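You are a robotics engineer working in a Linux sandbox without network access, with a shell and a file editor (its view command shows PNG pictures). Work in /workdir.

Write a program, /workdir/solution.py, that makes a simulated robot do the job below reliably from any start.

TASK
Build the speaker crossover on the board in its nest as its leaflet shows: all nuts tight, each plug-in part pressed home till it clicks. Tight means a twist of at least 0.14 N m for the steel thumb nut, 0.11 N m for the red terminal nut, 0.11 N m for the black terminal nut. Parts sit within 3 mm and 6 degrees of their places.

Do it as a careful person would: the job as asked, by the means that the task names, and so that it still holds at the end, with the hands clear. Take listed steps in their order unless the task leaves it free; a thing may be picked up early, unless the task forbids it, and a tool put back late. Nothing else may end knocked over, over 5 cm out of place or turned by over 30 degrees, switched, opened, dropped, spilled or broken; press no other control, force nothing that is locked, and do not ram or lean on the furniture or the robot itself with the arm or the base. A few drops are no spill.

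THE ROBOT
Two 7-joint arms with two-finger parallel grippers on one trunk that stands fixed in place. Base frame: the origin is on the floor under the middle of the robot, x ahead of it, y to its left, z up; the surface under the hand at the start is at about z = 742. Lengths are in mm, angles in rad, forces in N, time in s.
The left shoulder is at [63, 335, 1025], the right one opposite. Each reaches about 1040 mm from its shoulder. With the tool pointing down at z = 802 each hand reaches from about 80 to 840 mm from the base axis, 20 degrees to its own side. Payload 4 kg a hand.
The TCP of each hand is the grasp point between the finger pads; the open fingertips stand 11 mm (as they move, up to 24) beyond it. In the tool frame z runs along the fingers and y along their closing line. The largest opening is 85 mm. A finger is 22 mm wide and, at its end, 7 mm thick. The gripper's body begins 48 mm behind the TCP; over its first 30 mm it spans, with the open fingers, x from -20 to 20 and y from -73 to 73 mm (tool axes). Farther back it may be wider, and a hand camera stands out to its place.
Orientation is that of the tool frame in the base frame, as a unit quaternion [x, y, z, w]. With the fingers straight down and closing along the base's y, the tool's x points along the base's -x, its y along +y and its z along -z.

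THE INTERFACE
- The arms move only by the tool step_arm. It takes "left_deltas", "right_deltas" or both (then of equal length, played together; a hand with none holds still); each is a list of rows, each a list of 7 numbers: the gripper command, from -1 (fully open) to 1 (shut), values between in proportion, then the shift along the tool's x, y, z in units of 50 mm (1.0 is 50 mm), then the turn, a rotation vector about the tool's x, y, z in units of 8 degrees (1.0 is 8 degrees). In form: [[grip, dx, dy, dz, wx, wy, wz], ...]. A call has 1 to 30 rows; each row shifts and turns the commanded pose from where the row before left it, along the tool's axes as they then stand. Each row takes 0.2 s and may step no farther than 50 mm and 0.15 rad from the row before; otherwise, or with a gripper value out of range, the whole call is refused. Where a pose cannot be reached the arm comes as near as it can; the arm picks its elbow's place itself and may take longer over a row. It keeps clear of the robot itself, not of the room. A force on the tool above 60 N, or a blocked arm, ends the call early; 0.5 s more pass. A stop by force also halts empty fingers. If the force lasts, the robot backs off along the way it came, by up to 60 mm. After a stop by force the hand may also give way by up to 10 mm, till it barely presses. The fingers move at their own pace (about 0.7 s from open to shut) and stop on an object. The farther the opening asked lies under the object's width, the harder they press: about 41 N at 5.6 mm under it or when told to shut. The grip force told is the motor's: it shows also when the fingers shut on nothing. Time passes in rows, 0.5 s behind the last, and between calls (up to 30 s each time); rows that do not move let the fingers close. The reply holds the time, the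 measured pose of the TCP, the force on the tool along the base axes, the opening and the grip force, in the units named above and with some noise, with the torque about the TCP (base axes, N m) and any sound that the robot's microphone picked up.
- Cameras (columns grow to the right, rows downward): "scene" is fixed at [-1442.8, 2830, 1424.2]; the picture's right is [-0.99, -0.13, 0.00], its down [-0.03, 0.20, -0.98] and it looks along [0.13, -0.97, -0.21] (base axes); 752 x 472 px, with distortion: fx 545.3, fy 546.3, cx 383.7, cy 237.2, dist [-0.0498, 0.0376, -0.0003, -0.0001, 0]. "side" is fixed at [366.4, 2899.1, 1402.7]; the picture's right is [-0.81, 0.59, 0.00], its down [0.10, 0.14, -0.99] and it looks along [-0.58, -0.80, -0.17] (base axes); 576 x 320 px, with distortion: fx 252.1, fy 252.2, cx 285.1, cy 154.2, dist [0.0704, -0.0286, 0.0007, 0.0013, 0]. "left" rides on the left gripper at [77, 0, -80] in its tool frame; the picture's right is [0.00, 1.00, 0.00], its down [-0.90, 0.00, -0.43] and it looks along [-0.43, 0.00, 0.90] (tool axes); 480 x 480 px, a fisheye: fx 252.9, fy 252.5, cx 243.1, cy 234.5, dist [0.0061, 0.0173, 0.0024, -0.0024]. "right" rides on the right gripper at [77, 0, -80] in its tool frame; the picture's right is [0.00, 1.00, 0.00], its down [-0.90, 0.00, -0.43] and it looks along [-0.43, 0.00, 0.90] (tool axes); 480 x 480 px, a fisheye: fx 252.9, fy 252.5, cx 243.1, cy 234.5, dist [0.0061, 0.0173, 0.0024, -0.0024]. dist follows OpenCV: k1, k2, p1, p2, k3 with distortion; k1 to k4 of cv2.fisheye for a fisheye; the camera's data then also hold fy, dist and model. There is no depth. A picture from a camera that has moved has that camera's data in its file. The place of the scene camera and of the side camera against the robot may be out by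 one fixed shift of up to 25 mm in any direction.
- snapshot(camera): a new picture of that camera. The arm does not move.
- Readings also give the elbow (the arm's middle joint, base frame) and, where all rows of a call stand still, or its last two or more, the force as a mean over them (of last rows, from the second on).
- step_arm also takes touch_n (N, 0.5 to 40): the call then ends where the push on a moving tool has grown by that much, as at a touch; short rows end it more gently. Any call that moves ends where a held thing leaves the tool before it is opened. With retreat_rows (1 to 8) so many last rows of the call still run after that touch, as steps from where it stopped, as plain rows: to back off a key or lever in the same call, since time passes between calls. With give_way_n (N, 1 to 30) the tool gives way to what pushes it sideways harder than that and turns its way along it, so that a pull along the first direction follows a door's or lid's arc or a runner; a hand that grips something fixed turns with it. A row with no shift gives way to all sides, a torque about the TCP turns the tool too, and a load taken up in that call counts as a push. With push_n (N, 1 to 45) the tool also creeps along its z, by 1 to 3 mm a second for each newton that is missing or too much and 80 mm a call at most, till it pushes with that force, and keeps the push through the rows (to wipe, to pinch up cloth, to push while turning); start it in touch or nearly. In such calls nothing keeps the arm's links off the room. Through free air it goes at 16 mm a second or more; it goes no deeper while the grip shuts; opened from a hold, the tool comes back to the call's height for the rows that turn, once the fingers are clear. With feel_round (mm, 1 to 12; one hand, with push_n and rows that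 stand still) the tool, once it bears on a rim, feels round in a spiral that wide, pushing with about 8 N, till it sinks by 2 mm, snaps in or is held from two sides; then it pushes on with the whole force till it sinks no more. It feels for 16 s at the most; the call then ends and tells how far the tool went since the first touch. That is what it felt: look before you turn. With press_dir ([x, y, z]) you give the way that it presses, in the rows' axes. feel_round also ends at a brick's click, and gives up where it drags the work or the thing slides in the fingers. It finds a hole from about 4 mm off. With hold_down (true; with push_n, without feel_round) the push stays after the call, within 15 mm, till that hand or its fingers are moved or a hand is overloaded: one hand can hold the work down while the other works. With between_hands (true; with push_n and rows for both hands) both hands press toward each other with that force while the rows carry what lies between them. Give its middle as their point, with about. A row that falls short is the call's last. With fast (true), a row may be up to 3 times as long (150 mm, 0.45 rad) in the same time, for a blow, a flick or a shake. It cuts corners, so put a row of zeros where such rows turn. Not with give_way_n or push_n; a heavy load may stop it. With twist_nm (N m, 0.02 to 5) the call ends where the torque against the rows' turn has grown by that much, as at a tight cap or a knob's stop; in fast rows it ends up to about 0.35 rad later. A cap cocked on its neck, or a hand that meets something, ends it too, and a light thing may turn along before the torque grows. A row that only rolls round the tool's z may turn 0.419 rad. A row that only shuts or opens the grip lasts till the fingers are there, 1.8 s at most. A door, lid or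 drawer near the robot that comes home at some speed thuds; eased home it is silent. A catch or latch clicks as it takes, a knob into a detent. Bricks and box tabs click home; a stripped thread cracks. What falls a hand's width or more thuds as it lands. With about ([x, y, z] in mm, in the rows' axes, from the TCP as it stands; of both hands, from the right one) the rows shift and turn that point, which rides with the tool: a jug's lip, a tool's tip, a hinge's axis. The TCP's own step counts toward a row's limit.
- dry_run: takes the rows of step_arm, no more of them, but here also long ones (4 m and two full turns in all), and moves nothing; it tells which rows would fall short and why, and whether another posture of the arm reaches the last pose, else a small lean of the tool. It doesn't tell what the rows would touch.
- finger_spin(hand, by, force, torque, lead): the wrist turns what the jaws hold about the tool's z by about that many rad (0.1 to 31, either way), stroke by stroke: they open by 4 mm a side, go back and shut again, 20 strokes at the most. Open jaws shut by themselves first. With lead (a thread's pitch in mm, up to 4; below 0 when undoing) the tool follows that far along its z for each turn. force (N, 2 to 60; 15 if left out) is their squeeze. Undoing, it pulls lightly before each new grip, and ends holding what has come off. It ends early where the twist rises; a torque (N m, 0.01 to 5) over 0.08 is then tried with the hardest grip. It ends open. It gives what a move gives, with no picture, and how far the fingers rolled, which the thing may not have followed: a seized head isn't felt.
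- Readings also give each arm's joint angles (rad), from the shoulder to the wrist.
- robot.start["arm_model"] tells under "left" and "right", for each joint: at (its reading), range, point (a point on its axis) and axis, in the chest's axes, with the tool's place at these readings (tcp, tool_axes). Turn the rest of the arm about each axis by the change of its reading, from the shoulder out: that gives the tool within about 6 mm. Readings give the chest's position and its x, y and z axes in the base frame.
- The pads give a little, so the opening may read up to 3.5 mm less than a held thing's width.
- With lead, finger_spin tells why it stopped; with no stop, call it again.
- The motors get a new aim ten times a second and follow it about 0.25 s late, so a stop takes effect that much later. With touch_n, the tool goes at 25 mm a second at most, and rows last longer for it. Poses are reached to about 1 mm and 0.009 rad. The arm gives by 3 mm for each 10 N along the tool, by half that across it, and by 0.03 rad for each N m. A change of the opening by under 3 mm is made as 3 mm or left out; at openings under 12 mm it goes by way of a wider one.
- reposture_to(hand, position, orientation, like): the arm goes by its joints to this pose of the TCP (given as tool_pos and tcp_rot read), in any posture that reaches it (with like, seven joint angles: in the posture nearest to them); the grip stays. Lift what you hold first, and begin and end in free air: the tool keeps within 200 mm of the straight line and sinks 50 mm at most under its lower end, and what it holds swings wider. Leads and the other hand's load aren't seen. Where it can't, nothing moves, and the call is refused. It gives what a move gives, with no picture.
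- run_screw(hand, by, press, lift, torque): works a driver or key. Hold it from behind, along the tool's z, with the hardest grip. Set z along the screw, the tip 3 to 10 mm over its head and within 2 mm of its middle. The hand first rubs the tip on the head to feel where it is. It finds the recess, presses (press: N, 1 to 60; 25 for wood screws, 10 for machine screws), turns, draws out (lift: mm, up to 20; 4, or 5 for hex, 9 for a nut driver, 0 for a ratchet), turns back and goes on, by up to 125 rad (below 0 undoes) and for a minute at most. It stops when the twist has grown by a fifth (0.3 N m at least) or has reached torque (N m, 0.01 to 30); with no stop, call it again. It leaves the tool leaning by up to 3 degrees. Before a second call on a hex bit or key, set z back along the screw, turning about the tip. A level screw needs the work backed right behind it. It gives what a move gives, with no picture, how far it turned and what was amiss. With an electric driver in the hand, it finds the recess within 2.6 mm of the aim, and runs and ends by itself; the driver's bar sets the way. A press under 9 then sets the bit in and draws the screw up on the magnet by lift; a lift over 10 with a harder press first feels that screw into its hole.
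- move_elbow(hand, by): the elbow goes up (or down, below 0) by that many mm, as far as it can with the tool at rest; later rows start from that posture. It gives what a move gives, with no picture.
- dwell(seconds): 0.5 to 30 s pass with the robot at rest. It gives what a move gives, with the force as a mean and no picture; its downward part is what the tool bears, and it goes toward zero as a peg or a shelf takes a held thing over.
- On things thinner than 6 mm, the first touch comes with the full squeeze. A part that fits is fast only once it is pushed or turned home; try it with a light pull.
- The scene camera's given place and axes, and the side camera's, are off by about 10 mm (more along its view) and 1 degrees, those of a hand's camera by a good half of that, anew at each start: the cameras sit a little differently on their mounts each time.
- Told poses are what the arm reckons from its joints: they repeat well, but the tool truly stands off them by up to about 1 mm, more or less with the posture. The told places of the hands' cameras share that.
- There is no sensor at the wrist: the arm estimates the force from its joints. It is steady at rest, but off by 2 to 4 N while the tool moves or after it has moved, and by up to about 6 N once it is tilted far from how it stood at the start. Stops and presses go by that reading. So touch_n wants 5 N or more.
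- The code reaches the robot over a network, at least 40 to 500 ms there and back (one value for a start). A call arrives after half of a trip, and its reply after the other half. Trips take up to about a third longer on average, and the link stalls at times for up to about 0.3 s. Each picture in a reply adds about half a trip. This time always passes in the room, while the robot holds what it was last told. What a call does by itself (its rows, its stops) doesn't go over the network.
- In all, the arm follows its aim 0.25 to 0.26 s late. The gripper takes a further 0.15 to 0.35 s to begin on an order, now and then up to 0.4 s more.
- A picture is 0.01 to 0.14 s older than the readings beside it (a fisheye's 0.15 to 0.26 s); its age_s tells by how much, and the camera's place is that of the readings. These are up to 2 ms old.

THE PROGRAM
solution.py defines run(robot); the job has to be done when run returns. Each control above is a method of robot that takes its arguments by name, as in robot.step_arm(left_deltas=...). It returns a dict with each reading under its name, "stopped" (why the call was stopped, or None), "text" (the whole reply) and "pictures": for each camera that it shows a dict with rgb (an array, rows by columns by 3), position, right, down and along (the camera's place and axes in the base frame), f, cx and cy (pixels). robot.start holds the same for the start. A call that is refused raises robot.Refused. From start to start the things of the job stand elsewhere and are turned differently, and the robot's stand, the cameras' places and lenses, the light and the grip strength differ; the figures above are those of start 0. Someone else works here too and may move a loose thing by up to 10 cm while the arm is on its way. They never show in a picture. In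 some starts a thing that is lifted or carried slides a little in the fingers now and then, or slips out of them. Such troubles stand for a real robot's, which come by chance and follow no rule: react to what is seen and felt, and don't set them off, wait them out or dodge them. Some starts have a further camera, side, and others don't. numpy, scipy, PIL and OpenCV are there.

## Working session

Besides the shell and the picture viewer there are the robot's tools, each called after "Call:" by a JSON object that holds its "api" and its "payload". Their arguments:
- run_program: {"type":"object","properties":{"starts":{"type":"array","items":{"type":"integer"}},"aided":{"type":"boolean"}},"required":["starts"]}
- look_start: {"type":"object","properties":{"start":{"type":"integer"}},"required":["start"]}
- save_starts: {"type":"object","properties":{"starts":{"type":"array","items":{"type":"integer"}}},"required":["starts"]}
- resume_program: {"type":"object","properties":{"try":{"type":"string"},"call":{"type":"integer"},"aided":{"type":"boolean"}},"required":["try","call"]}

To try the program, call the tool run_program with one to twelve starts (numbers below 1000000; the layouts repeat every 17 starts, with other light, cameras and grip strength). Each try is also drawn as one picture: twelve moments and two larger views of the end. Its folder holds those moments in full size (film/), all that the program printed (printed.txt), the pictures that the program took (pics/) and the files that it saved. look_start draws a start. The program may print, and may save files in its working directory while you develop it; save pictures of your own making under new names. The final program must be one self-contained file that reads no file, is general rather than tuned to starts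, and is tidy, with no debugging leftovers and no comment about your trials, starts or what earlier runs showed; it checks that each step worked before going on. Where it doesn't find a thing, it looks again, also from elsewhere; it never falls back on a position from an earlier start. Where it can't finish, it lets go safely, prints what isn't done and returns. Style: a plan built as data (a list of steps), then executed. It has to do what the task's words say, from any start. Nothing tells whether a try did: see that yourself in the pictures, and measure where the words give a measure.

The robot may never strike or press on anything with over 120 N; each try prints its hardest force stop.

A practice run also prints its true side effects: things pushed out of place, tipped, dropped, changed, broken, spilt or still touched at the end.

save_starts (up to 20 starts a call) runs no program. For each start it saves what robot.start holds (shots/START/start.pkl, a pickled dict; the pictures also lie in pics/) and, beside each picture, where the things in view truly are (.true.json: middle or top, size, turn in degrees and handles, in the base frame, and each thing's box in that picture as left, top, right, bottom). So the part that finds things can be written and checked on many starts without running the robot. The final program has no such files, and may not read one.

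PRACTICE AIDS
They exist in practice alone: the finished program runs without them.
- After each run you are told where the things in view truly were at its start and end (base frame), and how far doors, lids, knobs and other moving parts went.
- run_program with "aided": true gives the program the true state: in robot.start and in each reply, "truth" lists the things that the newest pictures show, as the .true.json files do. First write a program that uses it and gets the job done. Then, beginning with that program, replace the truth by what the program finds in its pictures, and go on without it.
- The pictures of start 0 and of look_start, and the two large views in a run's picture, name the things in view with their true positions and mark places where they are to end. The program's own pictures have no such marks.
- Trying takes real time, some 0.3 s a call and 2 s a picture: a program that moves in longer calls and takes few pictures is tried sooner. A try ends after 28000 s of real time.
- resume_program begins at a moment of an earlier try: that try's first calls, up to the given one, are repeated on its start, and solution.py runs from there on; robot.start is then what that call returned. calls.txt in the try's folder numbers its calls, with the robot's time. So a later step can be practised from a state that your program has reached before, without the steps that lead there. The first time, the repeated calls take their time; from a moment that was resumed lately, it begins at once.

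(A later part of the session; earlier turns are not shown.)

```bash
cd /workdir && cat src/10_head.py src/20_view.py
```

```text
"""Builds the speaker crossover with the right hand, guided by that hand's camera.

Lengths are in mm, angles in degrees (joints in rad), forces in N. A frame is a 4 x 4 matrix.
"""
import functools
import itertools
from dataclasses import dataclass

import cv2
import numpy as np
from scipy import ndimage
from scipy.optimize import least_squares
from scipy.spatial.transform import Rotation


# ------------------------------------------------------------------ the kit


@dataclass(frozen=True)
class Kind:
    """A kind of part. Its frame is at its middle, with z up when it is mounted."""

    name: str
    size: tuple
    colour: tuple
    grip_depth: float      # how far below its top the fingertips reach when it is mounted
    bore: float = 0.0

    @property
    def round(self):
        return self.bore > 0

    @property
    def half(self):
        return np.array(self.size) / 2


RED_NUT = Kind("red terminal nut", (20, 20, 18), (170, 63, 49), 8, 6.6)
BLACK_NUT = Kind("black terminal nut", (20, 20, 18), (54, 51, 44), 8, 6.6)
THUMB_NUT = Kind("steel thumb nut", (22, 22, 14), (183, 171, 153), 10, 6.6)
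LARGE_COIL = Kind("large coil", (56, 56, 26), (70, 64, 58), 17, 8.0)
MEDIUM_COIL = Kind("medium coil", (44, 44, 22), (70, 64, 58), 14, 8.0)
SMALL_COIL = Kind("small coil", (34, 34, 18), (70, 64, 58), 11, 8.0)
DISC = Kind("clamp disc", (27, 27, 8), (239, 227, 206), 6, 7.4)
RED_CAP = Kind("red capacitor", (40, 22, 30), (200, 78, 61), 21)
YELLOW_CAP = Kind("yellow capacitor", (32, 18, 26), (201, 161, 41), 17)
BLUE_CAP = Kind("blue capacitor", (25, 14, 22), (82, 131, 172), 13)
RESISTOR = Kind("white resistor", (18, 12, 34), (208, 194, 166), 23)
FUSE = Kind("pink fuse", (20, 10, 20), (215, 108, 128), 12)
LOW_PLUG = Kind("green LOW plug", (24, 16, 20), (78, 150, 75), 12)
HIGH_PLUG = Kind("orange HIGH plug", (20, 14, 20), (225, 125, 45), 12)


@dataclass(frozen=True)
class Step:
    """One part of the leaflet: how it goes on, and where, in the board's frame."""

    action: str
    kind: Kind
    x: float
    y: float
    seat: float = 0.0      # height of the part's underside when it is home
    entry: float = 5.0     # height of the stud's tip or the socket's rim
    twist: float = 0.0     # least twist of a tight nut, N m


PLAN = [
    Step("screw", BLACK_NUT, -64, 72, seat=12, entry=22, twist=0.11),
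    Step("screw", RED_NUT, -64, 112, seat=12, entry=22, twist=0.11),
    Step("slide", LARGE_COIL, 46, 85, entry=46),
    Step("slide", MEDIUM_COIL, 46, 0, entry=42),
    Step("slide", SMALL_COIL, 46, -80, entry=38),
    Step("slide", DISC, 46, 85, seat=26, entry=46),
    Step("slide", DISC, 46, 0, seat=22, entry=42),
    Step("slide", DISC, 46, -80, seat=18, entry=38),
    Step("screw", THUMB_NUT, 46, 85, seat=34, entry=46, twist=0.14),
    Step("screw", THUMB_NUT, 46, 0, seat=30, entry=42, twist=0.14),
    Step("screw", THUMB_NUT, 46, -80, seat=26, entry=38, twist=0.14),
    Step("plug", BLUE_CAP, -16, -92),
    Step("plug", BLUE_CAP, -16, -34),
    Step("plug", YELLOW_CAP, -16, 28),
    Step("plug", RED_CAP, -16, 92),
    Step("plug", HIGH_PLUG, -64, -106),
    Step("plug", LOW_PLUG, -64, -69),
    Step("plug", FUSE, -64, -32),
    Step("plug", RESISTOR, -64, 2),
    Step("plug", RESISTOR, -64, 35),
]
SOCKETS = [step for step in PLAN if step.action == "plug"]
KINDS = list(dict.fromkeys(step.kind for step in PLAN))

# The board's frame is at the middle of its top face, with x away from the robot.
BOARD_HALF = (85, 130)
BOARD_COLOUR, MAT_COLOUR, BENCH_COLOUR = (215, 165, 90), (92, 107, 120), (160, 125, 84)
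RINGS = [(46, 85, 29.6), (46, 0, 23.7), (46, -80, 18.7)]
TRACKS = [(7.9, -76, 81), (-40.15, -102, 104)]
EDGE_ROUNDING = 0.2
THREAD_PITCH = 1.0
SOCKET_WALL, SOCKET_PLAY, SOCKET_HEIGHT, SOCKET_CHAMFER = 3.35, 0.4, 4.8, 3.0
MAT_EDGE, MAT_HALF_WIDTH = -120, 367
MAT_LEVEL, BENCH_LEVEL = -18.0, -20.0
BOARD_TOP = 742 - MAT_LEVEL


class Trouble(Exception):
    """A step did not work out."""


# ------------------------------------------------------------------ geometry

UP = np.array([0, 0, 1.0])


def frame(position=(0, 0, 0), axes=None):
    result = np.eye(4)
    result[:3, 3] = position
    if axes is not None:
        result[:3, :3] = axes
    return result


def turn(vector):
    return Rotation.from_rotvec(np.array(vector, float), degrees=True).as_matrix()


def nudge(six):
    """The frame of a small shift and a turn about its own origin."""
    return frame(six[:3], turn(six[3:]))


def moved(thing, six):
    """A frame shifted along, and turned in place about, its parent's axes."""
    return frame(thing[:3, 3] + six[:3], turn(six[3:]) @ thing[:3, :3])


def apply(transform, points):
    return np.asarray(points, float) @ transform[:3, :3].T + transform[:3, 3]


def inverse(transform):
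    return frame(-transform[:3, 3] @ transform[:3, :3], transform[:3, :3].T)


def unit(vectors):
    return vectors / (np.linalg.norm(vectors, axis=-1, keepdims=True) + 1e-12)


def heading(vector):
    return np.degrees(np.arctan2(vector[1], vector[0]))


def angle_between(a, b):
    return np.degrees(np.arccos(np.clip(unit(np.asarray(a, float)) @ unit(np.asarray(b, float)), -1, 1)))


def lifted(thing, height):
    return frame(thing[:3, 3] + height * UP, thing[:3, :3])


def six_between(start, end):
    """The shift and turn that lead from one frame to the other, in the first one's axes."""
    change = inverse(start) @ end
    return np.r_[change[:3, 3], Rotation.from_matrix(change[:3, :3]).as_rotvec(degrees=True)]


def frames_between(start, end, stride):
    """Evenly spaced frames from just after `start` to `end`."""
    change = six_between(start, end)
    count = int(max(np.linalg.norm(change[:3]) / stride, np.linalg.norm(change[3:]) / 7.5)) + 1
    return [start @ nudge(change * (index + 1) / count) for index in range(count)]


def nearest_axes(columns):
    left, _, right = np.linalg.svd(np.array(columns, float).T)
    return left @ right


def squared(axes, direction):
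    """The axes turned just enough for the nearest of them to lie along the direction."""
    nearest = axes[:, abs(direction @ axes).argmax()]
    across = np.cross(nearest * np.sign(nearest @ direction), direction)
    return turn(unit(across) * np.degrees(np.arcsin(np.linalg.norm(across)))) @ axes


@dataclass
class Solid:
    """A box, or a cylinder about its frame's z."""

    frame: np.ndarray
    half: np.ndarray
    round: bool = False

    @staticmethod
    def spanning(one, other, round=False):
        one, other = np.array(one, float), np.array(other, float)
        return Solid(frame((one + other) / 2), abs(other - one) / 2, round)

    def within(self, parent):
        return Solid(parent @ self.frame, self.half, self.round)

    def grown(self, margin):
        return Solid(self.frame, self.half + margin, self.round)

    def gaps(self, points):
        """How far each point is from the solid; below zero inside it."""
        local = abs(apply(inverse(self.frame), points))
        if self.round:
            local[..., :2] = np.hypot(local[..., :1], local[..., 1:2]) * (1, 0)
        excess = local - self.half
        return np.linalg.norm(np.maximum(excess, 0), axis=-1) + np.minimum(excess.max(-1), 0)

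    def hides(self, eye, points):
        """For each point, whether the solid's box stands between it and the eye."""
        local = inverse(self.frame)
        start = apply(local, eye)
        way = apply(local, points) - start + 1e-9
        first, second = (-self.half - start) / way, (self.half - start) / way
        enter, leave = np.minimum(first, second).max(-1), np.maximum(first, second).min(-1)
        return (enter < leave) & (enter < 1) & (leave > 0)

    def skin(self, spacing):
        """Points all over the surface."""
        ticks = [np.linspace(-half, half, int(2 * half / spacing) + 2) for half in self.half]
        grid = np.stack(np.meshgrid(*ticks), -1).reshape(-1, 3)
        grid = grid[(abs(grid) > self.half - 1e-6).any(1)]
        if self.round:
            grid[:, :2] = unit(grid[:, :2]) * abs(grid[:, :2]).max(1, keepdims=True)
        return apply(self.frame, grid)


@dataclass(eq=False)
class Part:
    kind: Kind
    frame: np.ndarray

    @property
    def solid(self):
        return Solid(self.frame, self.kind.half, self.kind.round)

    @property
    def turns_to_go(self):
        """How many quarter turns it takes to set the part upright."""
        top = self.frame[2, 2]
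        return round(np.degrees(np.arccos(np.clip(abs(top) if self.kind.round else top, -1, 1))) / 90)


# ------------------------------------------------------------------ the hand's shape

CAMERA_MOUNT = frame((77, 0, -80), [[0, -0.90283, -0.43], [1, 0, 0], [0, -0.43, 0.90283]])
FULL_OPENING = 85.0
FINGER_HALF_WIDTH = 11.0
HAND_BODY = [Solid.spanning((-38, -38, -140), (38, 38, -68), round=True),
             Solid.spanning((-46, -46, -200), (46, 46, -125), round=True),
             Solid.spanning((-58, -19, -125), (-30, 19, -85)),
             Solid.spanning((68, -13, -135), (100, 13, -80)),
             Solid.spanning((40, -45, -185), (80, 45, -135))]


def hand_axes(yaw, tilt=0.0):
    """At yaw 0 the camera is on the robot's side of the fingers; a positive tilt raises it."""
    return Rotation.from_euler("ZY", [yaw, tilt], degrees=True).as_matrix() @ np.diag([-1.0, 1, -1])


def fingertip(opening):
    """How far the fingertips stand beyond the TCP; they swing on links."""
    return np.sqrt(57.15 ** 2 - (opening / 2 - 6) ** 2) - 32.8


def fingers(opening):
    """The pads, their backs and the links, in the tool's frame."""
    gap, tip = opening / 2, fingertip(opening)
    solids = []
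    for side in (-1, 1):
        solids += [Solid.spanning((-11, side * gap, tip - 38), (11, side * (gap + 7.5), tip)),
                   Solid.spanning((-8, side * (gap + 7), tip - 40), (8, side * (gap + 14.5), tip - 6))]
    for half_x, half_y, setback in ((20, gap + 19, 37), (14, gap + 33, 44), (14, min(gap + 48, 75), 58),
                                    (14, max(gap + 33, 64), 72)):
        solids.append(Solid.spanning((-half_x, -half_y, -100), (half_x, half_y, tip - setback)))
    return solids


@functools.cache
def hand_points(opening):
    """Points all over the hand, each with the room that it needs round it."""
    solids = fingers(opening)
    fine = np.vstack([solid.skin(7) for solid in solids[:4]])
    coarse = np.vstack([solid.skin(16) for solid in solids[4:] + HAND_BODY])
    return np.vstack([fine, coarse]), np.r_[np.zeros(len(fine)), np.full(len(coarse), 7.0)]


# ------------------------------------------------------------------ pictures


class View:
    """One picture of the hand's fisheye camera."""

    def __init__(self, picture, opening, mount_error):
        self.told = frame(picture["position"], nearest_axes([picture[name] for name in ("right", "down", "along")]))
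        self.tool = self.told @ inverse(CAMERA_MOUNT)
        self.rgb = np.asarray(picture["rgb"], np.float32)
        self.focal = np.array([picture["f"], picture["fy"]])
        self.centre = np.array([picture["cx"], picture["cy"]])
        self.lens = np.r_[picture["dist"][::-1], 1]
        self.opening = opening
        self.calibrate(mount_error)

    def calibrate(self, mount_error):
        self.camera = self.told @ mount_error
        self.eye = self.camera[:3, 3]

    def pixels(self, seen):
        """The pixels of points given in the camera's frame."""
        aside = np.hypot(seen[..., 0], seen[..., 1]) + 1e-9
        angle = np.arctan2(aside, seen[..., 2])
        scale = angle * np.polyval(self.lens, angle * angle) / aside
        return seen[..., :2] * scale[..., None] * self.focal + self.centre

    def project(self, points):
        return self.pixels(apply(inverse(self.camera), points))

    def shows(self, points, solids=(), margin=1.0):
        """Which points lie in the picture and are not behind the fingers or other solids."""
        pixels = self.project(points)
        size = np.array(self.rgb.shape[1::-1])
        clear = ((pixels > 5) & (pixels < size - 6)).all(-1)
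        clear &= np.linalg.norm(pixels - self.centre, axis=-1) < 0.555 * size[0]
        for solid in [*(finger.within(self.tool).grown(margin) for finger in fingers(self.opening)), *solids]:
            clear &= ~solid.hides(self.eye, points)
        return clear

    def sample(self, pixels, image=None):
        grid = pixels.reshape(-1, pixels.shape[-2], 2).astype(np.float32)
        values = cv2.remap(self.rgb if image is None else image, grid[..., 0], grid[..., 1], cv2.INTER_LINEAR)
        return values.reshape(*pixels.shape[:-1], -1)

    def colours(self, points):
        return self.sample(self.project(points))


def plane_grid(low, high, step, z):
    """Points on a level plane; rows run along x and columns along y."""
    xs, ys = np.arange(low[0], high[0], step), np.arange(low[1], high[1], step)
    return np.stack(np.meshgrid(xs, ys, [float(z)], indexing="ij"), -1)[:, :, 0]


# ------------------------------------------------------------------ fitting outlines to pictures

ANY_EDGE, DARK_TO_BRIGHT, WHITE_LINE, DARK_LINE = range(4)


@dataclass
class Outline:
    """Points on a model's visible edges, each with the edge's direction and look."""

    points: np.ndarray
    along: np.ndarray
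    style: np.ndarray

    @staticmethod
    def join(pieces):
        return Outline(np.vstack([points for points, _, _ in pieces]),
                       np.vstack([np.broadcast_to(along, points.shape) for points, along, _ in pieces]),
                       np.concatenate([np.full(len(points), style) for points, _, style in pieces]))

    def only(self, chosen):
        return Outline(self.points[chosen], self.along[chosen], self.style[chosen])


def circle(middle, radius, count):
    """Points on a level circle, their outward directions and their tangents."""
    angles = (np.arange(count) + 0.5) * 2 * np.pi / count
    outward = np.stack([np.cos(angles), np.sin(angles), 0 * angles], 1)
    return np.array(middle, float) + radius * outward, outward, np.cross(UP, outward)


def match_edges(view, outline, seen, reach):
    """Looks across each model edge for the real one, up to `reach` pixels off."""
    pixels = view.pixels(apply(seen, outline.points))
    along = unit(view.pixels(apply(seen, outline.points + 0.1 * outline.along)) - pixels)
    across = along[:, ::-1] * (-1, 1)
    offsets = np.arange(-reach - 6, reach + 6.1, 0.25)
    line = pixels[:, None] + offsets[:, None] * across[:, None]
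    profile = np.mean([view.sample(line + shift * along[:, None]) for shift in (-1, 0, 1)], 0)
    profile = 16 * np.sqrt(profile + 4)

    def slope(values, width, order):
        return ndimage.gaussian_filter1d(values, 4 * width, axis=1, order=order) * (4 * width) ** order

    responses = [np.linalg.norm(slope(profile, 0.6, 1), axis=2), slope(profile.max(2), 0.7, 1),
                 -slope(profile[..., 2], 1, 2), 2 * slope(profile[..., 1], 1.8, 2)]
    response = np.choose(outline.style[:, None], responses)
    peak = np.zeros_like(response, bool)
    peak[:, 1:-1] = (response[:, 1:-1] >= response[:, :-2]) & (response[:, 1:-1] > response[:, 2:])
    merit = response * peak * (abs(offsets) <= reach) * (1 - 0.5 * (offsets / reach) ** 2)
    rows, best = np.arange(len(pixels)), np.clip(merit.argmax(1), 1, len(offsets) - 2)
    before, at, after = (response[rows, best + shift] for shift in (-1, 0, 1))
    found = merit[rows, best] > 2.5
    offset = offsets[best] + 0.125 * (before - after) / np.minimum(before - 2 * at + after, -1e-6)
    return outline.points[found], (pixels + offset[:, None] * across)[found], across[found]


def fit_outlines(views, outlines, seen, spread, reaches):
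    """Finds the parameters for which `seen(view, parameters)` lays each outline on its picture.

    `spread` tells how far each parameter is expected to lie from zero. Returns the
    parameters and the share of the outlines' points that came to lie on an edge.
    """
    spread = np.asarray(spread, float)
    free = spread > 0
    parameters = np.zeros(len(spread))
    pairs = [(view, outline) for view, outline in zip(views, outlines) if len(outline.points) >= 4]
    if not pairs:
        return parameters, 0.0

    def misfit(values, matches):
        parameters[free] = values
        gaps = [((view.pixels(apply(seen(view, parameters), points)) - pixels) * across).sum(1)
                for (view, _), (points, pixels, across) in zip(pairs, matches)]
        return np.concatenate([*gaps, 0.5 * values / spread[free]])

    for reach in reaches:
        matches = [match_edges(view, outline, seen(view, parameters), reach) for view, outline in pairs]
        solution = least_squares(misfit, parameters[free], args=(matches,), loss="cauchy",
                                 f_scale=0.2 * reach, max_nfev=12)
        gaps = misfit(solution.x, matches)[:-free.sum()]
    return parameters, (abs(gaps) < 0.8).sum() / sum(len(outline.points) for _, outline in pairs)


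# ------------------------------------------------------------------ seeing the board


def board_outline(view, board, solids=(), filled=(), margin=1.0):
    """The white rings, the copper tracks and the black socket frames."""
    eye = apply(inverse(board), view.eye)
    pieces = []
    for x, y, radius in RINGS:
        points, _, along = circle((x, y, 0), radius, 36)
        pieces.append((points, along, WHITE_LINE))
    for x, first, last in TRACKS:
        pieces.append((np.linspace((x, first, 0), (x, last, 0), 30), (0, 1, 0), DARK_LINE))
    for socket, outward in itertools.product(SOCKETS, np.array([(1, 0, 0), (0, 1, 0), (-1, 0, 0), (0, -1, 0)])):
        along = np.cross(UP, outward)
        half = socket.kind.half[[1, 0, 2]]
        side = (socket.x, socket.y, 0) + outward * half + np.linspace(-0.65, 0.65, 5)[:, None] * along * half
        beyond = (eye - side[2]) @ outward
        pieces.append((side + outward * SOCKET_WALL + UP * SOCKET_HEIGHT * (beyond < SOCKET_WALL), along, DARK_TO_BRIGHT))
        if socket not in filled:
            pieces.append((side + outward * SOCKET_PLAY + UP * SOCKET_CHAMFER * (beyond > 0), -along, DARK_TO_BRIGHT))
    outline = Outline.join(pieces)
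    return outline.only(view.shows(apply(board, outline.points), solids, margin))


def board_pattern(step):
    """A rough picture of the empty board from above."""
    grid = plane_grid(-np.array(BOARD_HALF), BOARD_HALF, step, 0)
    pattern = np.full(grid.shape, BOARD_COLOUR, np.float32)
    for socket in SOCKETS:
        outside = (abs(grid[..., :2] - (socket.x, socket.y)) - socket.kind.half[[1, 0]]).max(-1)
        pattern[outside < SOCKET_WALL] = 30
        pattern[outside < 0] = socket.kind.colour
    return pattern


def fine_detail(image):
    return cv2.GaussianBlur(image, (0, 0), 1) - cv2.GaussianBlur(image, (0, 0), 7)


def spot_board(view, known_yaw=None):
    """The board's rough frame, or None if the picture doesn't show it."""
    step = 2.0
    pattern = fine_detail(board_pattern(step))
    grid = plane_grid((-400, -450), (400, 450), step, 0)
    best, best_score = None, 0.45
    for yaw in range(-21, 22, 3) if known_yaw is None else [known_yaw]:
        plane = frame((*view.tool[:2, 3], BOARD_TOP), turn((0, 0, yaw)))
        scores = cv2.matchTemplate(fine_detail(view.colours(apply(plane, grid))), pattern, cv2.TM_CCOEFF_NORMED)
        _, score, _, (column, row) = cv2.minMaxLoc(scores)
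        if score > best_score:
            best, best_score = plane @ frame(grid[row, column] + (*BOARD_HALF, 0)), score
    return best


def calibrate(close, wide, board):
    """Fits the board's frame and the error of the camera's mount to pictures from all sides.

    Returns both, and the share of the board's edges that the pictures bear out.
    """
    mount_error, support = np.eye(4), 0.0
    spread = np.array([6, 6, 6, 0.7, 0.7, 0.7, 12, 12, 3, 0, 0, 3])
    spotted = [(view, rough) for view in close if (rough := spot_board(view, heading(board[:, 0]))) is not None]
    if len(spotted) < 4:
        return board, mount_error, support

    def seen(view, change):
        return inverse(view.told @ mount_error @ nudge(change[:6])) @ moved(board, change[6:])

    def misfit(scaled):
        middle = (-40, 0, 0)
        gaps = [view.pixels(apply(seen(view, scaled * spread), middle)) - view.project(apply(rough, middle))
                for view, rough in spotted]
        return np.concatenate([*gaps, scaled])

    change = least_squares(misfit, np.zeros(12), loss="soft_l1", f_scale=2).x * spread
    for views, reaches in ((close, (6, 4, 3)), (close + wide, (3, 2, 2)), ((), ())):
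        mount_error, board = mount_error @ nudge(change[:6]), moved(board, change[6:])
        for view in close + wide:
            view.calibrate(mount_error)
        if reaches:
            outlines = [board_outline(view, board, margin=3) for view in views]
            change, support = fit_outlines(views, outlines, seen, spread, reaches)
    return board, mount_error, support
```

```bash
cd /workdir && cat src/30_parts.py src/50_arm.py
```

```text
# ------------------------------------------------------------------ seeing the leaflet

LEAFLET = Solid.spanning((0, -210, 0), (12, 210, 260))


def leaflet_frame(board, x, y, yaw):
    return board @ frame((x, y, MAT_LEVEL), turn((0, 0, yaw)) @ turn((0, 30, 0)))


def find_leaflet(views, board):
    """The leaning leaflet, found by the white margin along its foot and sides."""
    foot = np.linspace((0, -100, 0), (0, 100, 0), 12)
    sides = np.vstack([np.linspace((0, y, 8), (0, y, 60), 6) for y in (-210, 210)])

    def whitest(choices, edge, inward):
        probes = np.array([apply(leaflet_frame(board, *choice), [edge + 3 * inward, edge - 3 * inward]) for choice in choices])
        contrast = sum(-np.diff(view.colours(probes).min(-1), axis=1)[:, 0].clip(-60, 60) * view.shows(probes).all(1)
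                       for view in views)
        return choices[contrast.sum(1).argmax()]

    x, _, yaw = whitest(list(itertools.product(range(110, 300, 2), [0], range(-10, 11))), foot, UP)
    slope = np.tan(np.radians(yaw))
    x, y, yaw = whitest([(x - slope * y, y, yaw) for y in range(-200, 201, 2)], sides, -unit(sides * (0, 1, 0)))
    return LEAFLET.within(leaflet_frame(board, x, y, yaw))


# ------------------------------------------------------------------ seeing the parts

UPRIGHT, ON_ITS_BACK, ON_ITS_END = np.eye(3), turn((90, 0, 0)), turn((0, 90, 0))


def stances(kind):
    """The ways in which a part can rest; the first is the one it comes in."""
    return [UPRIGHT, ON_ITS_BACK] if kind.round else [ON_ITS_BACK, UPRIGHT, ON_ITS_END]


def part_outline(view, part, solids=()):
    """The edges of a part that face the camera."""
    kind, pieces = part.kind, []
    eye = apply(inverse(part.frame), view.eye)
    if kind.round:
        for end in (-1, 1):
            middle = end * kind.half * UP
            points, outward, along = circle(middle, kind.half[0], 28)
            end_shows = end * (eye - middle)[2] > 0
            shows = (((eye - points) * outward).sum(1) > 0) | end_shows
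            pieces.append((points[shows], along[shows], ANY_EDGE))
            if end_shows:
                pieces.append((*circle(middle, kind.bore / 2, 10)[::2], ANY_EDGE))
        if np.hypot(*eye[:2]) > 2 * kind.size[0]:
            for side in (-1, 1):
                limb = turn(UP * side * np.degrees(np.arccos(kind.half[0] / np.hypot(*eye[:2])))) @ unit(eye * (1, 1, 0))
                pieces.append((limb * kind.half + np.linspace(-0.6, 0.6, 4)[:, None] * kind.half * UP, UP, ANY_EDGE))
    else:
        normals = np.vstack([np.eye(3), -np.eye(3)])
        for one, other in itertools.combinations(normals, 2):
            along, middle = np.cross(one, other), (one + other) * (kind.half - EDGE_ROUNDING)
            if along.any() and max(unit(eye - middle) @ one, unit(eye - middle) @ other) > 0:
                pieces.append((middle + np.linspace(-0.7, 0.7, 6)[:, None] * along * kind.half, along, ANY_EDGE))
    outline = Outline.join(pieces)
    return outline.only(view.shows(apply(part.frame, outline.points), solids))


def nearest_views(views, part, solids, count):
    """The closest of the views that show a part."""
    showing = [view for view in views if view.shows(part.solid.skin(100), solids).mean() > 0.7]
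    return sorted(showing, key=lambda view: np.linalg.norm(view.eye - part.frame[:3, 3]))[:count]


def fit_part(views, part, solids, spread, reaches):
    """The part moved onto its edges in the pictures, and the share of its edges that they bear out."""
    outlines = [part_outline(view, part, solids) for view in views]
    change, support = fit_outlines(views, outlines, lambda view, six: inverse(view.camera) @ moved(part.frame, six),
                                   spread, reaches)
    return Part(part.kind, moved(part.frame, change)), support


def fit_resting(views, part, bench, solids, reaches):
    """The same for a part that lies on the bench: level, unless it lies across the mat's edge."""
    if not bench.lies_flat(part.solid):
        return fit_part(views, part, solids, (3, 3, 0.5, 2, 2, 5), reaches)
    axes = squared(part.frame[:3, :3], UP)
    height = bench.level(part.frame[:3, 3]) + abs(axes[2]) @ part.kind.half
    return fit_part(views, Part(part.kind, frame((*part.frame[:2, 3], height), axes)), solids, (3, 3, 0.1, 0, 0, 5), reaches)


def edge_field(views, corner, size, solids):
    """The edges on a level square seen from above, as complex numbers of twice their direction."""
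    coarse = 8
    grid = apply(corner, plane_grid((3.5, 3.5), size, coarse, 0))
    fine = tuple(coarse * count for count in grid.shape[1::-1])
    total, weights = 0, 1e-12
    for view in views:
        shows = cv2.erode(view.shows(grid, solids).astype(np.float32), np.ones((3, 3)))
        weight = cv2.resize(shows * (300 / np.linalg.norm(grid - view.eye, axis=-1).astype(np.float32)) ** 6, fine)
        image = np.sqrt(view.sample(cv2.resize(view.project(grid).astype(np.float32), fine)) + 4)
        down, across = (cv2.Sobel(image, cv2.CV_32F, *order, scale=1 / 8) for order in ((0, 1), (1, 0)))
        tensor = ((down + 1j * across) ** 2).sum(-1)
        total = total + weight * tensor / (cv2.dilate(abs(tensor), np.ones((5, 5))) + 0.04)
        weights = weights + weight
    return total / weights


def top_outline(kind, axes):
    """The rim of a resting part's top, as a pattern to lay on an edge field."""
    if kind.round and axes[2, 2] > 0.9:
        points, outward, _ = map(np.vstack, zip(circle(0, kind.half[0], 90), circle(0, kind.bore / 2, 20)))
    else:
        sides = [(side * axis, other * (kind.half @ abs(other @ axes)))
                 for axis, other in itertools.permutations([unit(a) for a in axes.T if abs(a[2]) < 0.1]) for side in (1, -1)]
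        points = np.vstack([out * (kind.half @ abs(out @ axes)) + np.linspace(-0.85, 0.85, 25)[:, None] * along
                            for out, along in sides])
        outward = np.repeat([out for out, _ in sides], 25, 0)
    reach = int(np.linalg.norm(points, axis=1).max()) + 2
    pattern = np.zeros((2 * reach + 1, 2 * reach + 1), np.complex64)
    np.add.at(pattern, tuple(np.rint(points[:, :2] + reach).astype(int).T), (outward[:, 0] + 1j * outward[:, 1]) ** 2)
    return pattern / len(points)


def likely_places(field, corner, kind, stance):
    """The parts whose tops fit an edge field best, each with how well."""
    best, best_yaw = np.full(field.shape, -1, np.float32), np.zeros(field.shape, np.int16)
    real, imaginary = field.real.copy(), field.imag.copy()
    for yaw in [0] if kind.round and stance is UPRIGHT else range(0, 180, 10):
        pattern = top_outline(kind, turn((0, 0, yaw)) @ stance)
        score = cv2.filter2D(real, -1, pattern.real.copy()) + cv2.filter2D(imaginary, -1, pattern.imag.copy())
        best_yaw[score > best] = yaw
        best = np.maximum(best, score)
    peaks = np.argwhere((best == cv2.dilate(best, np.ones((15, 15)))) & (best > 0.2))
    depth = abs(stance[2]) @ kind.half
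    for row, column in sorted(peaks, key=lambda peak: -best[tuple(peak)])[:30]:
        axes = turn((0, 0, best_yaw[row, column])) @ stance
        yield Part(kind, corner @ frame((row, column, -depth), axes)), best[row, column]


@functools.lru_cache(32)
def white_balance(view, bench):
    """The gains that give the mat and the bench their usual colours in a picture."""
    points = plane_grid((-360, -440), (160, 340), 20, MAT_LEVEL).reshape(-1, 3)
    usual = np.where(on_mat(points)[:, None], MAT_COLOUR, BENCH_COLOUR)
    points = apply(bench.board, points)
    shows = view.shows(points, [NEST.within(bench.board).grown(10)])
    return np.median((usual / (view.colours(points) + 1))[shows], 0) if shows.any() else np.ones(3)


def colour_misfit(views, part, bench):
    """How far the part's top is from its kind's colour, allowing for shade and glare."""
    points = part.solid.grown(-2).skin(4)
    points = points[points[:, 2] > points[:, 2].max() - 2] + 2 * UP
    seen = np.array([np.median(view.colours(points), 0) * white_balance(view, bench) for view in views])
    shade, glare = (values.reshape(-1, 1) for values in np.meshgrid(np.arange(0.5, 1.5, 0.05), np.arange(0, 200, 6)))
    gaps = np.sqrt(seen[seen.sum(1).argmin()]) - np.sqrt(np.minimum(shade * part.kind.colour + glare, 270))
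    return np.sqrt(((gaps / 0.5) ** 2).sum(1, keepdims=True) + ((shade - 1) / 0.25) ** 2 + glare / 25).min()


def print_misfit(view, part, solids):
    """How badly the ink on a part's faces agrees with its labels: one on the top, one high on each broad side."""
    u, v = np.meshgrid(*[np.linspace(-0.8, 0.8, 17)] * 2)
    side_label = (abs(u) < 0.65) * (np.exp(-((v - 0.47) / 0.18) ** 2) + 0.3 * (abs(v + 0.2) < 0.25))
    top_label = (abs(u) < 0.7) * np.exp(-(v / 0.35) ** 2)
    x, y, z = np.eye(3)
    faces = [(y, x, z, side_label), (-y, x, z, side_label), (z, x, y, top_label)]
    trend = np.stack([1 + 0 * u, u, v], -1).reshape(-1, 3)
    misfit = 0.0
    for normal, across, upward, label in faces:
        points = apply(part.frame, (normal + u[..., None] * across + v[..., None] * upward) * part.kind.half)
        sight = view.eye - points[8, 8]
        facing = unit(sight) @ part.frame[:3, :3] @ normal
        if facing > 0.3 and view.shows(points, solids).all():
            ink = np.log(view.colours(points).sum(-1) + 20).ravel() * (1 if part.kind is RED_CAP else -1)
            label = label.ravel() - trend @ np.linalg.lstsq(trend, label.ravel(), rcond=None)[0]
            contrast = np.clip(ink @ label / (label @ label), -0.3, 0.3)
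            misfit += (0.04 - contrast) * facing * (150 / np.linalg.norm(sight)) ** 2
    return misfit


def read_print(views, part, solids):
    """The part with its top end where its print shows it to be."""
    length, _, height = part.kind.size
    angles = [0] if part.kind.round else range(0, 360, 90 if abs(length - height) < 5 else 180)
    choices = [Part(part.kind, part.frame @ nudge((0, 0, 0, 0, angle, 0))) for angle in angles]
    return min(choices, key=lambda choice: sum(print_misfit(view, choice, solids) for view in views))


def find_parts(views, wanted, bench, low, high, any_stance):
    """Finds parts of the wanted kinds between two corners given in the board's frame."""
    screens = [bench.leaflet.grown(8), NEST.within(bench.board)]
    taken = screens + [part.solid for part in bench.loose]
    candidates = []
    resting = [(abs(stance[2]) @ kind.size, kind, stance) for kind in dict.fromkeys(wanted)
               for stance in stances(kind)[:None if any_stance else 1]]
    for height, group in itertools.groupby(sorted(resting, key=lambda one: one[0]), lambda one: round(one[0])):
        corner = bench.board @ frame((*low, (MAT_LEVEL + BENCH_LEVEL) / 2 + height))
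        field = edge_field(views, corner, np.subtract(high, low), screens)
        for _, kind, stance in group:
            for part, score in likely_places(field, corner, kind, stance):
                near = nearest_views(views, part, screens, 4)
                if not near or min(solid.gaps(part.frame[:3, 3]) for solid in taken) < 2:
                    continue
                if (misfit := colour_misfit(near, part, bench)) < 3.5:
                    part, support = fit_resting(near, part, bench, screens, (3, 2))
                    candidates.append((score + support - 0.06 * misfit ** 2, part, near))
                    part.stats = (score, support, misfit)  #dev
    missing, found = list(wanted), []
    for merit, part, near in sorted(candidates, key=lambda candidate: -candidate[0]):
        if merit > 0.75 and part.kind in missing and all(other.solid.gaps(part.frame[:3, 3]) > 2 for other in found):
            missing.remove(part.kind)
            found.append(read_print(near, part, screens))
            found[-1].stats = (merit, *part.stats)  #dev
    find_parts.candidates = [(merit, part) for merit, part, _ in candidates]  #dev
    return found
# ------------------------------------------------------------------ the arm's shape


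class Chain:
    """The kinematics of the right arm."""

    def __init__(self, start):
        model, chest = start["arm_model"]["right"], np.array(start["chest position"])
        self.home = np.array(model["at"])
        self.limits = np.array(model["range"])
        self.points = model["point"] + chest
        self.axes = unit(np.array(model["axis"], float))
        self.tool = frame(model["tcp"] + chest, nearest_axes(model["tool_axes"]))
        self.shoulder = self.points[1]
        self.upper_arm, self.forearm = np.linalg.norm(np.diff(self.points[1::2], axis=0), axis=1)
        self.wrist = apply(inverse(self.tool), self.points[5])

    def forward(self, joints):
        """The tool's frame, and a point on each joint's axis with that axis."""
        turns = Rotation.from_rotvec(self.axes * (joints - self.home)[:, None]).as_matrix()
        link, points, axes = np.eye(4), [], []
        for point, axis, axes_turned in zip(self.points, self.axes, turns):
            points.append(apply(link, point))
            axes.append(link[:3, :3] @ axis)
            link = link @ frame(point - axes_turned @ point, axes_turned)
        return link @ self.tool, np.array(points), np.array(axes)

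    def settle(self, joints, goal, free=slice(None)):
        """The joints that reach the goal by the least motion, as the robot picks them; or None."""
        joints = joints.copy()
        for _ in range(25):
            tool, points, axes = self.forward(joints)
            error = np.r_[(goal[:3, 3] - tool[:3, 3]) / 1000,
                          Rotation.from_matrix(goal[:3, :3] @ tool[:3, :3].T).as_rotvec()]
            if abs(error).max() < 3e-4:
                return (joints + np.pi) % (2 * np.pi) - np.pi
            rates = np.vstack([np.cross(axes, tool[:3, 3] - points).T / 1000, axes.T])[:, free]
            step = rates.T @ np.linalg.solve(rates @ rates.T + 1e-4 * np.eye(6), error)
            joints[free] += step / max(1, 2 * abs(step).max())
        return None

    def comfortable(self, joints):
        """Whether the joints are off their limits, and elbow and wrist are not straight."""
        return (joints is not None and joints[3] > 0.25 and joints[5] > 0.2
                and (abs(joints - self.limits.mean(1)) < np.ptp(self.limits, axis=1) / 2 - 0.06).all())

    def posture(self, goal, swing):
        """Joints for the goal with the elbow up and the upper arm rolled by `swing`; or None."""
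        wrist = apply(goal, self.wrist) - self.shoulder
        distance = np.linalg.norm(wrist)
        bend = (distance ** 2 - self.upper_arm ** 2 - self.forearm ** 2) / (2 * self.upper_arm * self.forearm)
        if not -0.85 < bend < 0.98:
            return None
        elbow = np.arccos(bend)
        lean = np.arccos(wrist[2] / distance) - np.arcsin(self.forearm * np.sin(elbow) / distance)
        joints = np.array([np.arctan2(wrist[1], wrist[0]), lean, swing, elbow, 0, 1, 0])
        tool = self.forward(joints)[0]
        joints[6] = np.radians(heading(-goal[:3, 0]) - heading(-tool[:3, 0]))
        joints = self.settle((joints + np.pi) % (2 * np.pi) - np.pi, goal, [0, 1, 3, 4, 5, 6])
        return joints if self.comfortable(joints) else None

    def follow(self, joints, goals):
        """The joints along a path of rows; None where it gets uncomfortable."""
        path = []
        for goal in goals:
            after = self.settle(joints, goal)
            if not self.comfortable(after) or abs(after - joints).max() > 0.6:
                return None
            path.append(joints := after)
        return path

    def links(self, joints):
        """The tool's frame, and points along the upper arm, forearm and wrist."""
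        tool, points, _ = self.forward(joints)
        corners = [points[1], points[3], points[5], apply(tool, (0, 0, -190))]
        return tool, np.vstack([np.linspace(start, end, 9) for start, end in zip(corners, corners[1:])])


LINK_RADIUS = 62.0


def is_clear(points, room, solids):
    """Whether every point has its room from every solid."""
    low, high = points.min(0), points.max(0)
    for solid in solids:
        middle = solid.frame[:3, 3]
        reach = abs(solid.frame[:3, :3]) @ solid.half + np.max(room)
        if ((middle + reach > low) & (middle - reach < high)).all() and (solid.gaps(points) < room).any():
            return False
    return True


def hand_is_clear(tool, opening, solids):
    points, room = hand_points(round(opening))
    return is_clear(apply(tool, points), room, solids)


# ------------------------------------------------------------------ moving the arm

LEFT_PARK = (300, 500, 1100)


class Arm:
    """The right arm. Its moves tell whether they got to their goal."""

    def __init__(self, robot):
        self.robot = robot
        self.reply = robot.start
        self.chain = Chain(robot.start)
        self.grip = self.grip_for(self.opening)
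        self.mount_error = np.eye(4)
        self.sounds = []

    @property
    def tool(self):
        return frame(self.reply["right_tool_pos"], Rotation.from_quat(self.reply["right_tcp_rot"]).as_matrix())

    @property
    def joints(self):
        return np.array(self.reply["right_joint angles"])

    @property
    def opening(self):
        return self.reply["right_width"]

    @property
    def stopped(self):
        return self.reply["stopped"] or ""

    @staticmethod
    def grip_for(opening):
        return float(np.clip(1 - 2 * opening / FULL_OPENING, -1, 1))

    def call(self, control, **arguments):
        self.reply = getattr(self.robot, control)(**arguments)
        if self.reply.get("heard"):
            self.sounds.append(self.reply["heard"])

    def play(self, changes, **options):
        rows = [[self.grip, *(float(value) for value in change / np.repeat((50, 8), 3))] for change in changes]
        self.call("step_arm", right_deltas=rows, **options)

    def rest(self, rows=2, **options):
        self.play(np.zeros((rows, 6)), **options)

    def jaws(self, opening):
        self.grip = self.grip_for(opening)
        self.rest(1)

    def look(self):
        """A picture, taken once the arm is at rest."""
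        self.rest()
        return View(self.robot.snapshot(camera="right")["pictures"]["right"], self.opening, self.mount_error)

    def is_at(self, goal, slack):
        return abs(six_between(goal, self.tool)).max() < slack

    def slide(self, goal, stride=25.0, **options):
        """Goes straight to the goal."""
        for _ in range(3):
            path = [self.tool, *frames_between(self.tool, goal, stride)]
            changes = [six_between(*pair) for pair in zip(path, path[1:])]
            for first in range(0, len(changes), 30):
                self.play(changes[first:first + 30], **options)
                if self.stopped:
                    return False
            if self.is_at(goal, 2):
                return True
        return False

    def swing(self, joints, splits=2):
        """Goes to a posture by its joints; where the robot finds no way, by halves and then by rows."""
        goal = self.chain.forward(joints)[0]
        try:
            self.call("reposture_to", hand="right", position=goal[:3, 3].tolist(), like=joints.tolist(),
                      orientation=Rotation.from_matrix(goal[:3, :3]).as_quat().tolist())
        except self.robot.Refused:
            note('refused', splits, self.joints.round(2), joints.round(2))  #dev
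            if not splits:
                return all(self.slide(self.chain.forward(between)[0])
                           for between in np.linspace(self.joints, joints, 4)[1:])
            return self.swing((self.joints + joints) / 2, splits - 1) and self.swing(joints, splits - 1)
        return not self.stopped and self.is_at(goal, 5)

    def spin(self, angle, torque):
        """Screws what is between the jaws clockwise; tells how far they rolled, and whether it got tight."""
        self.call("finger_spin", hand="right", by=angle, force=20, torque=torque, lead=THREAD_PITCH)
        self.grip = self.grip_for(self.opening)
        return self.reply.get("fingers rolled", 0), "twist" in self.stopped

    def park_other_arm(self):
        """Takes the left hand out of the way."""
        axes = Rotation.from_quat(self.reply["left_tcp_rot"]).as_matrix()
        way = (np.array(LEFT_PARK) - self.reply["left_tool_pos"]) @ axes
        count = int(np.linalg.norm(way) / 40) + 1
        self.call("step_arm", left_deltas=[[-1, *(way / count / 50).tolist(), 0, 0, 0]] * count)
```

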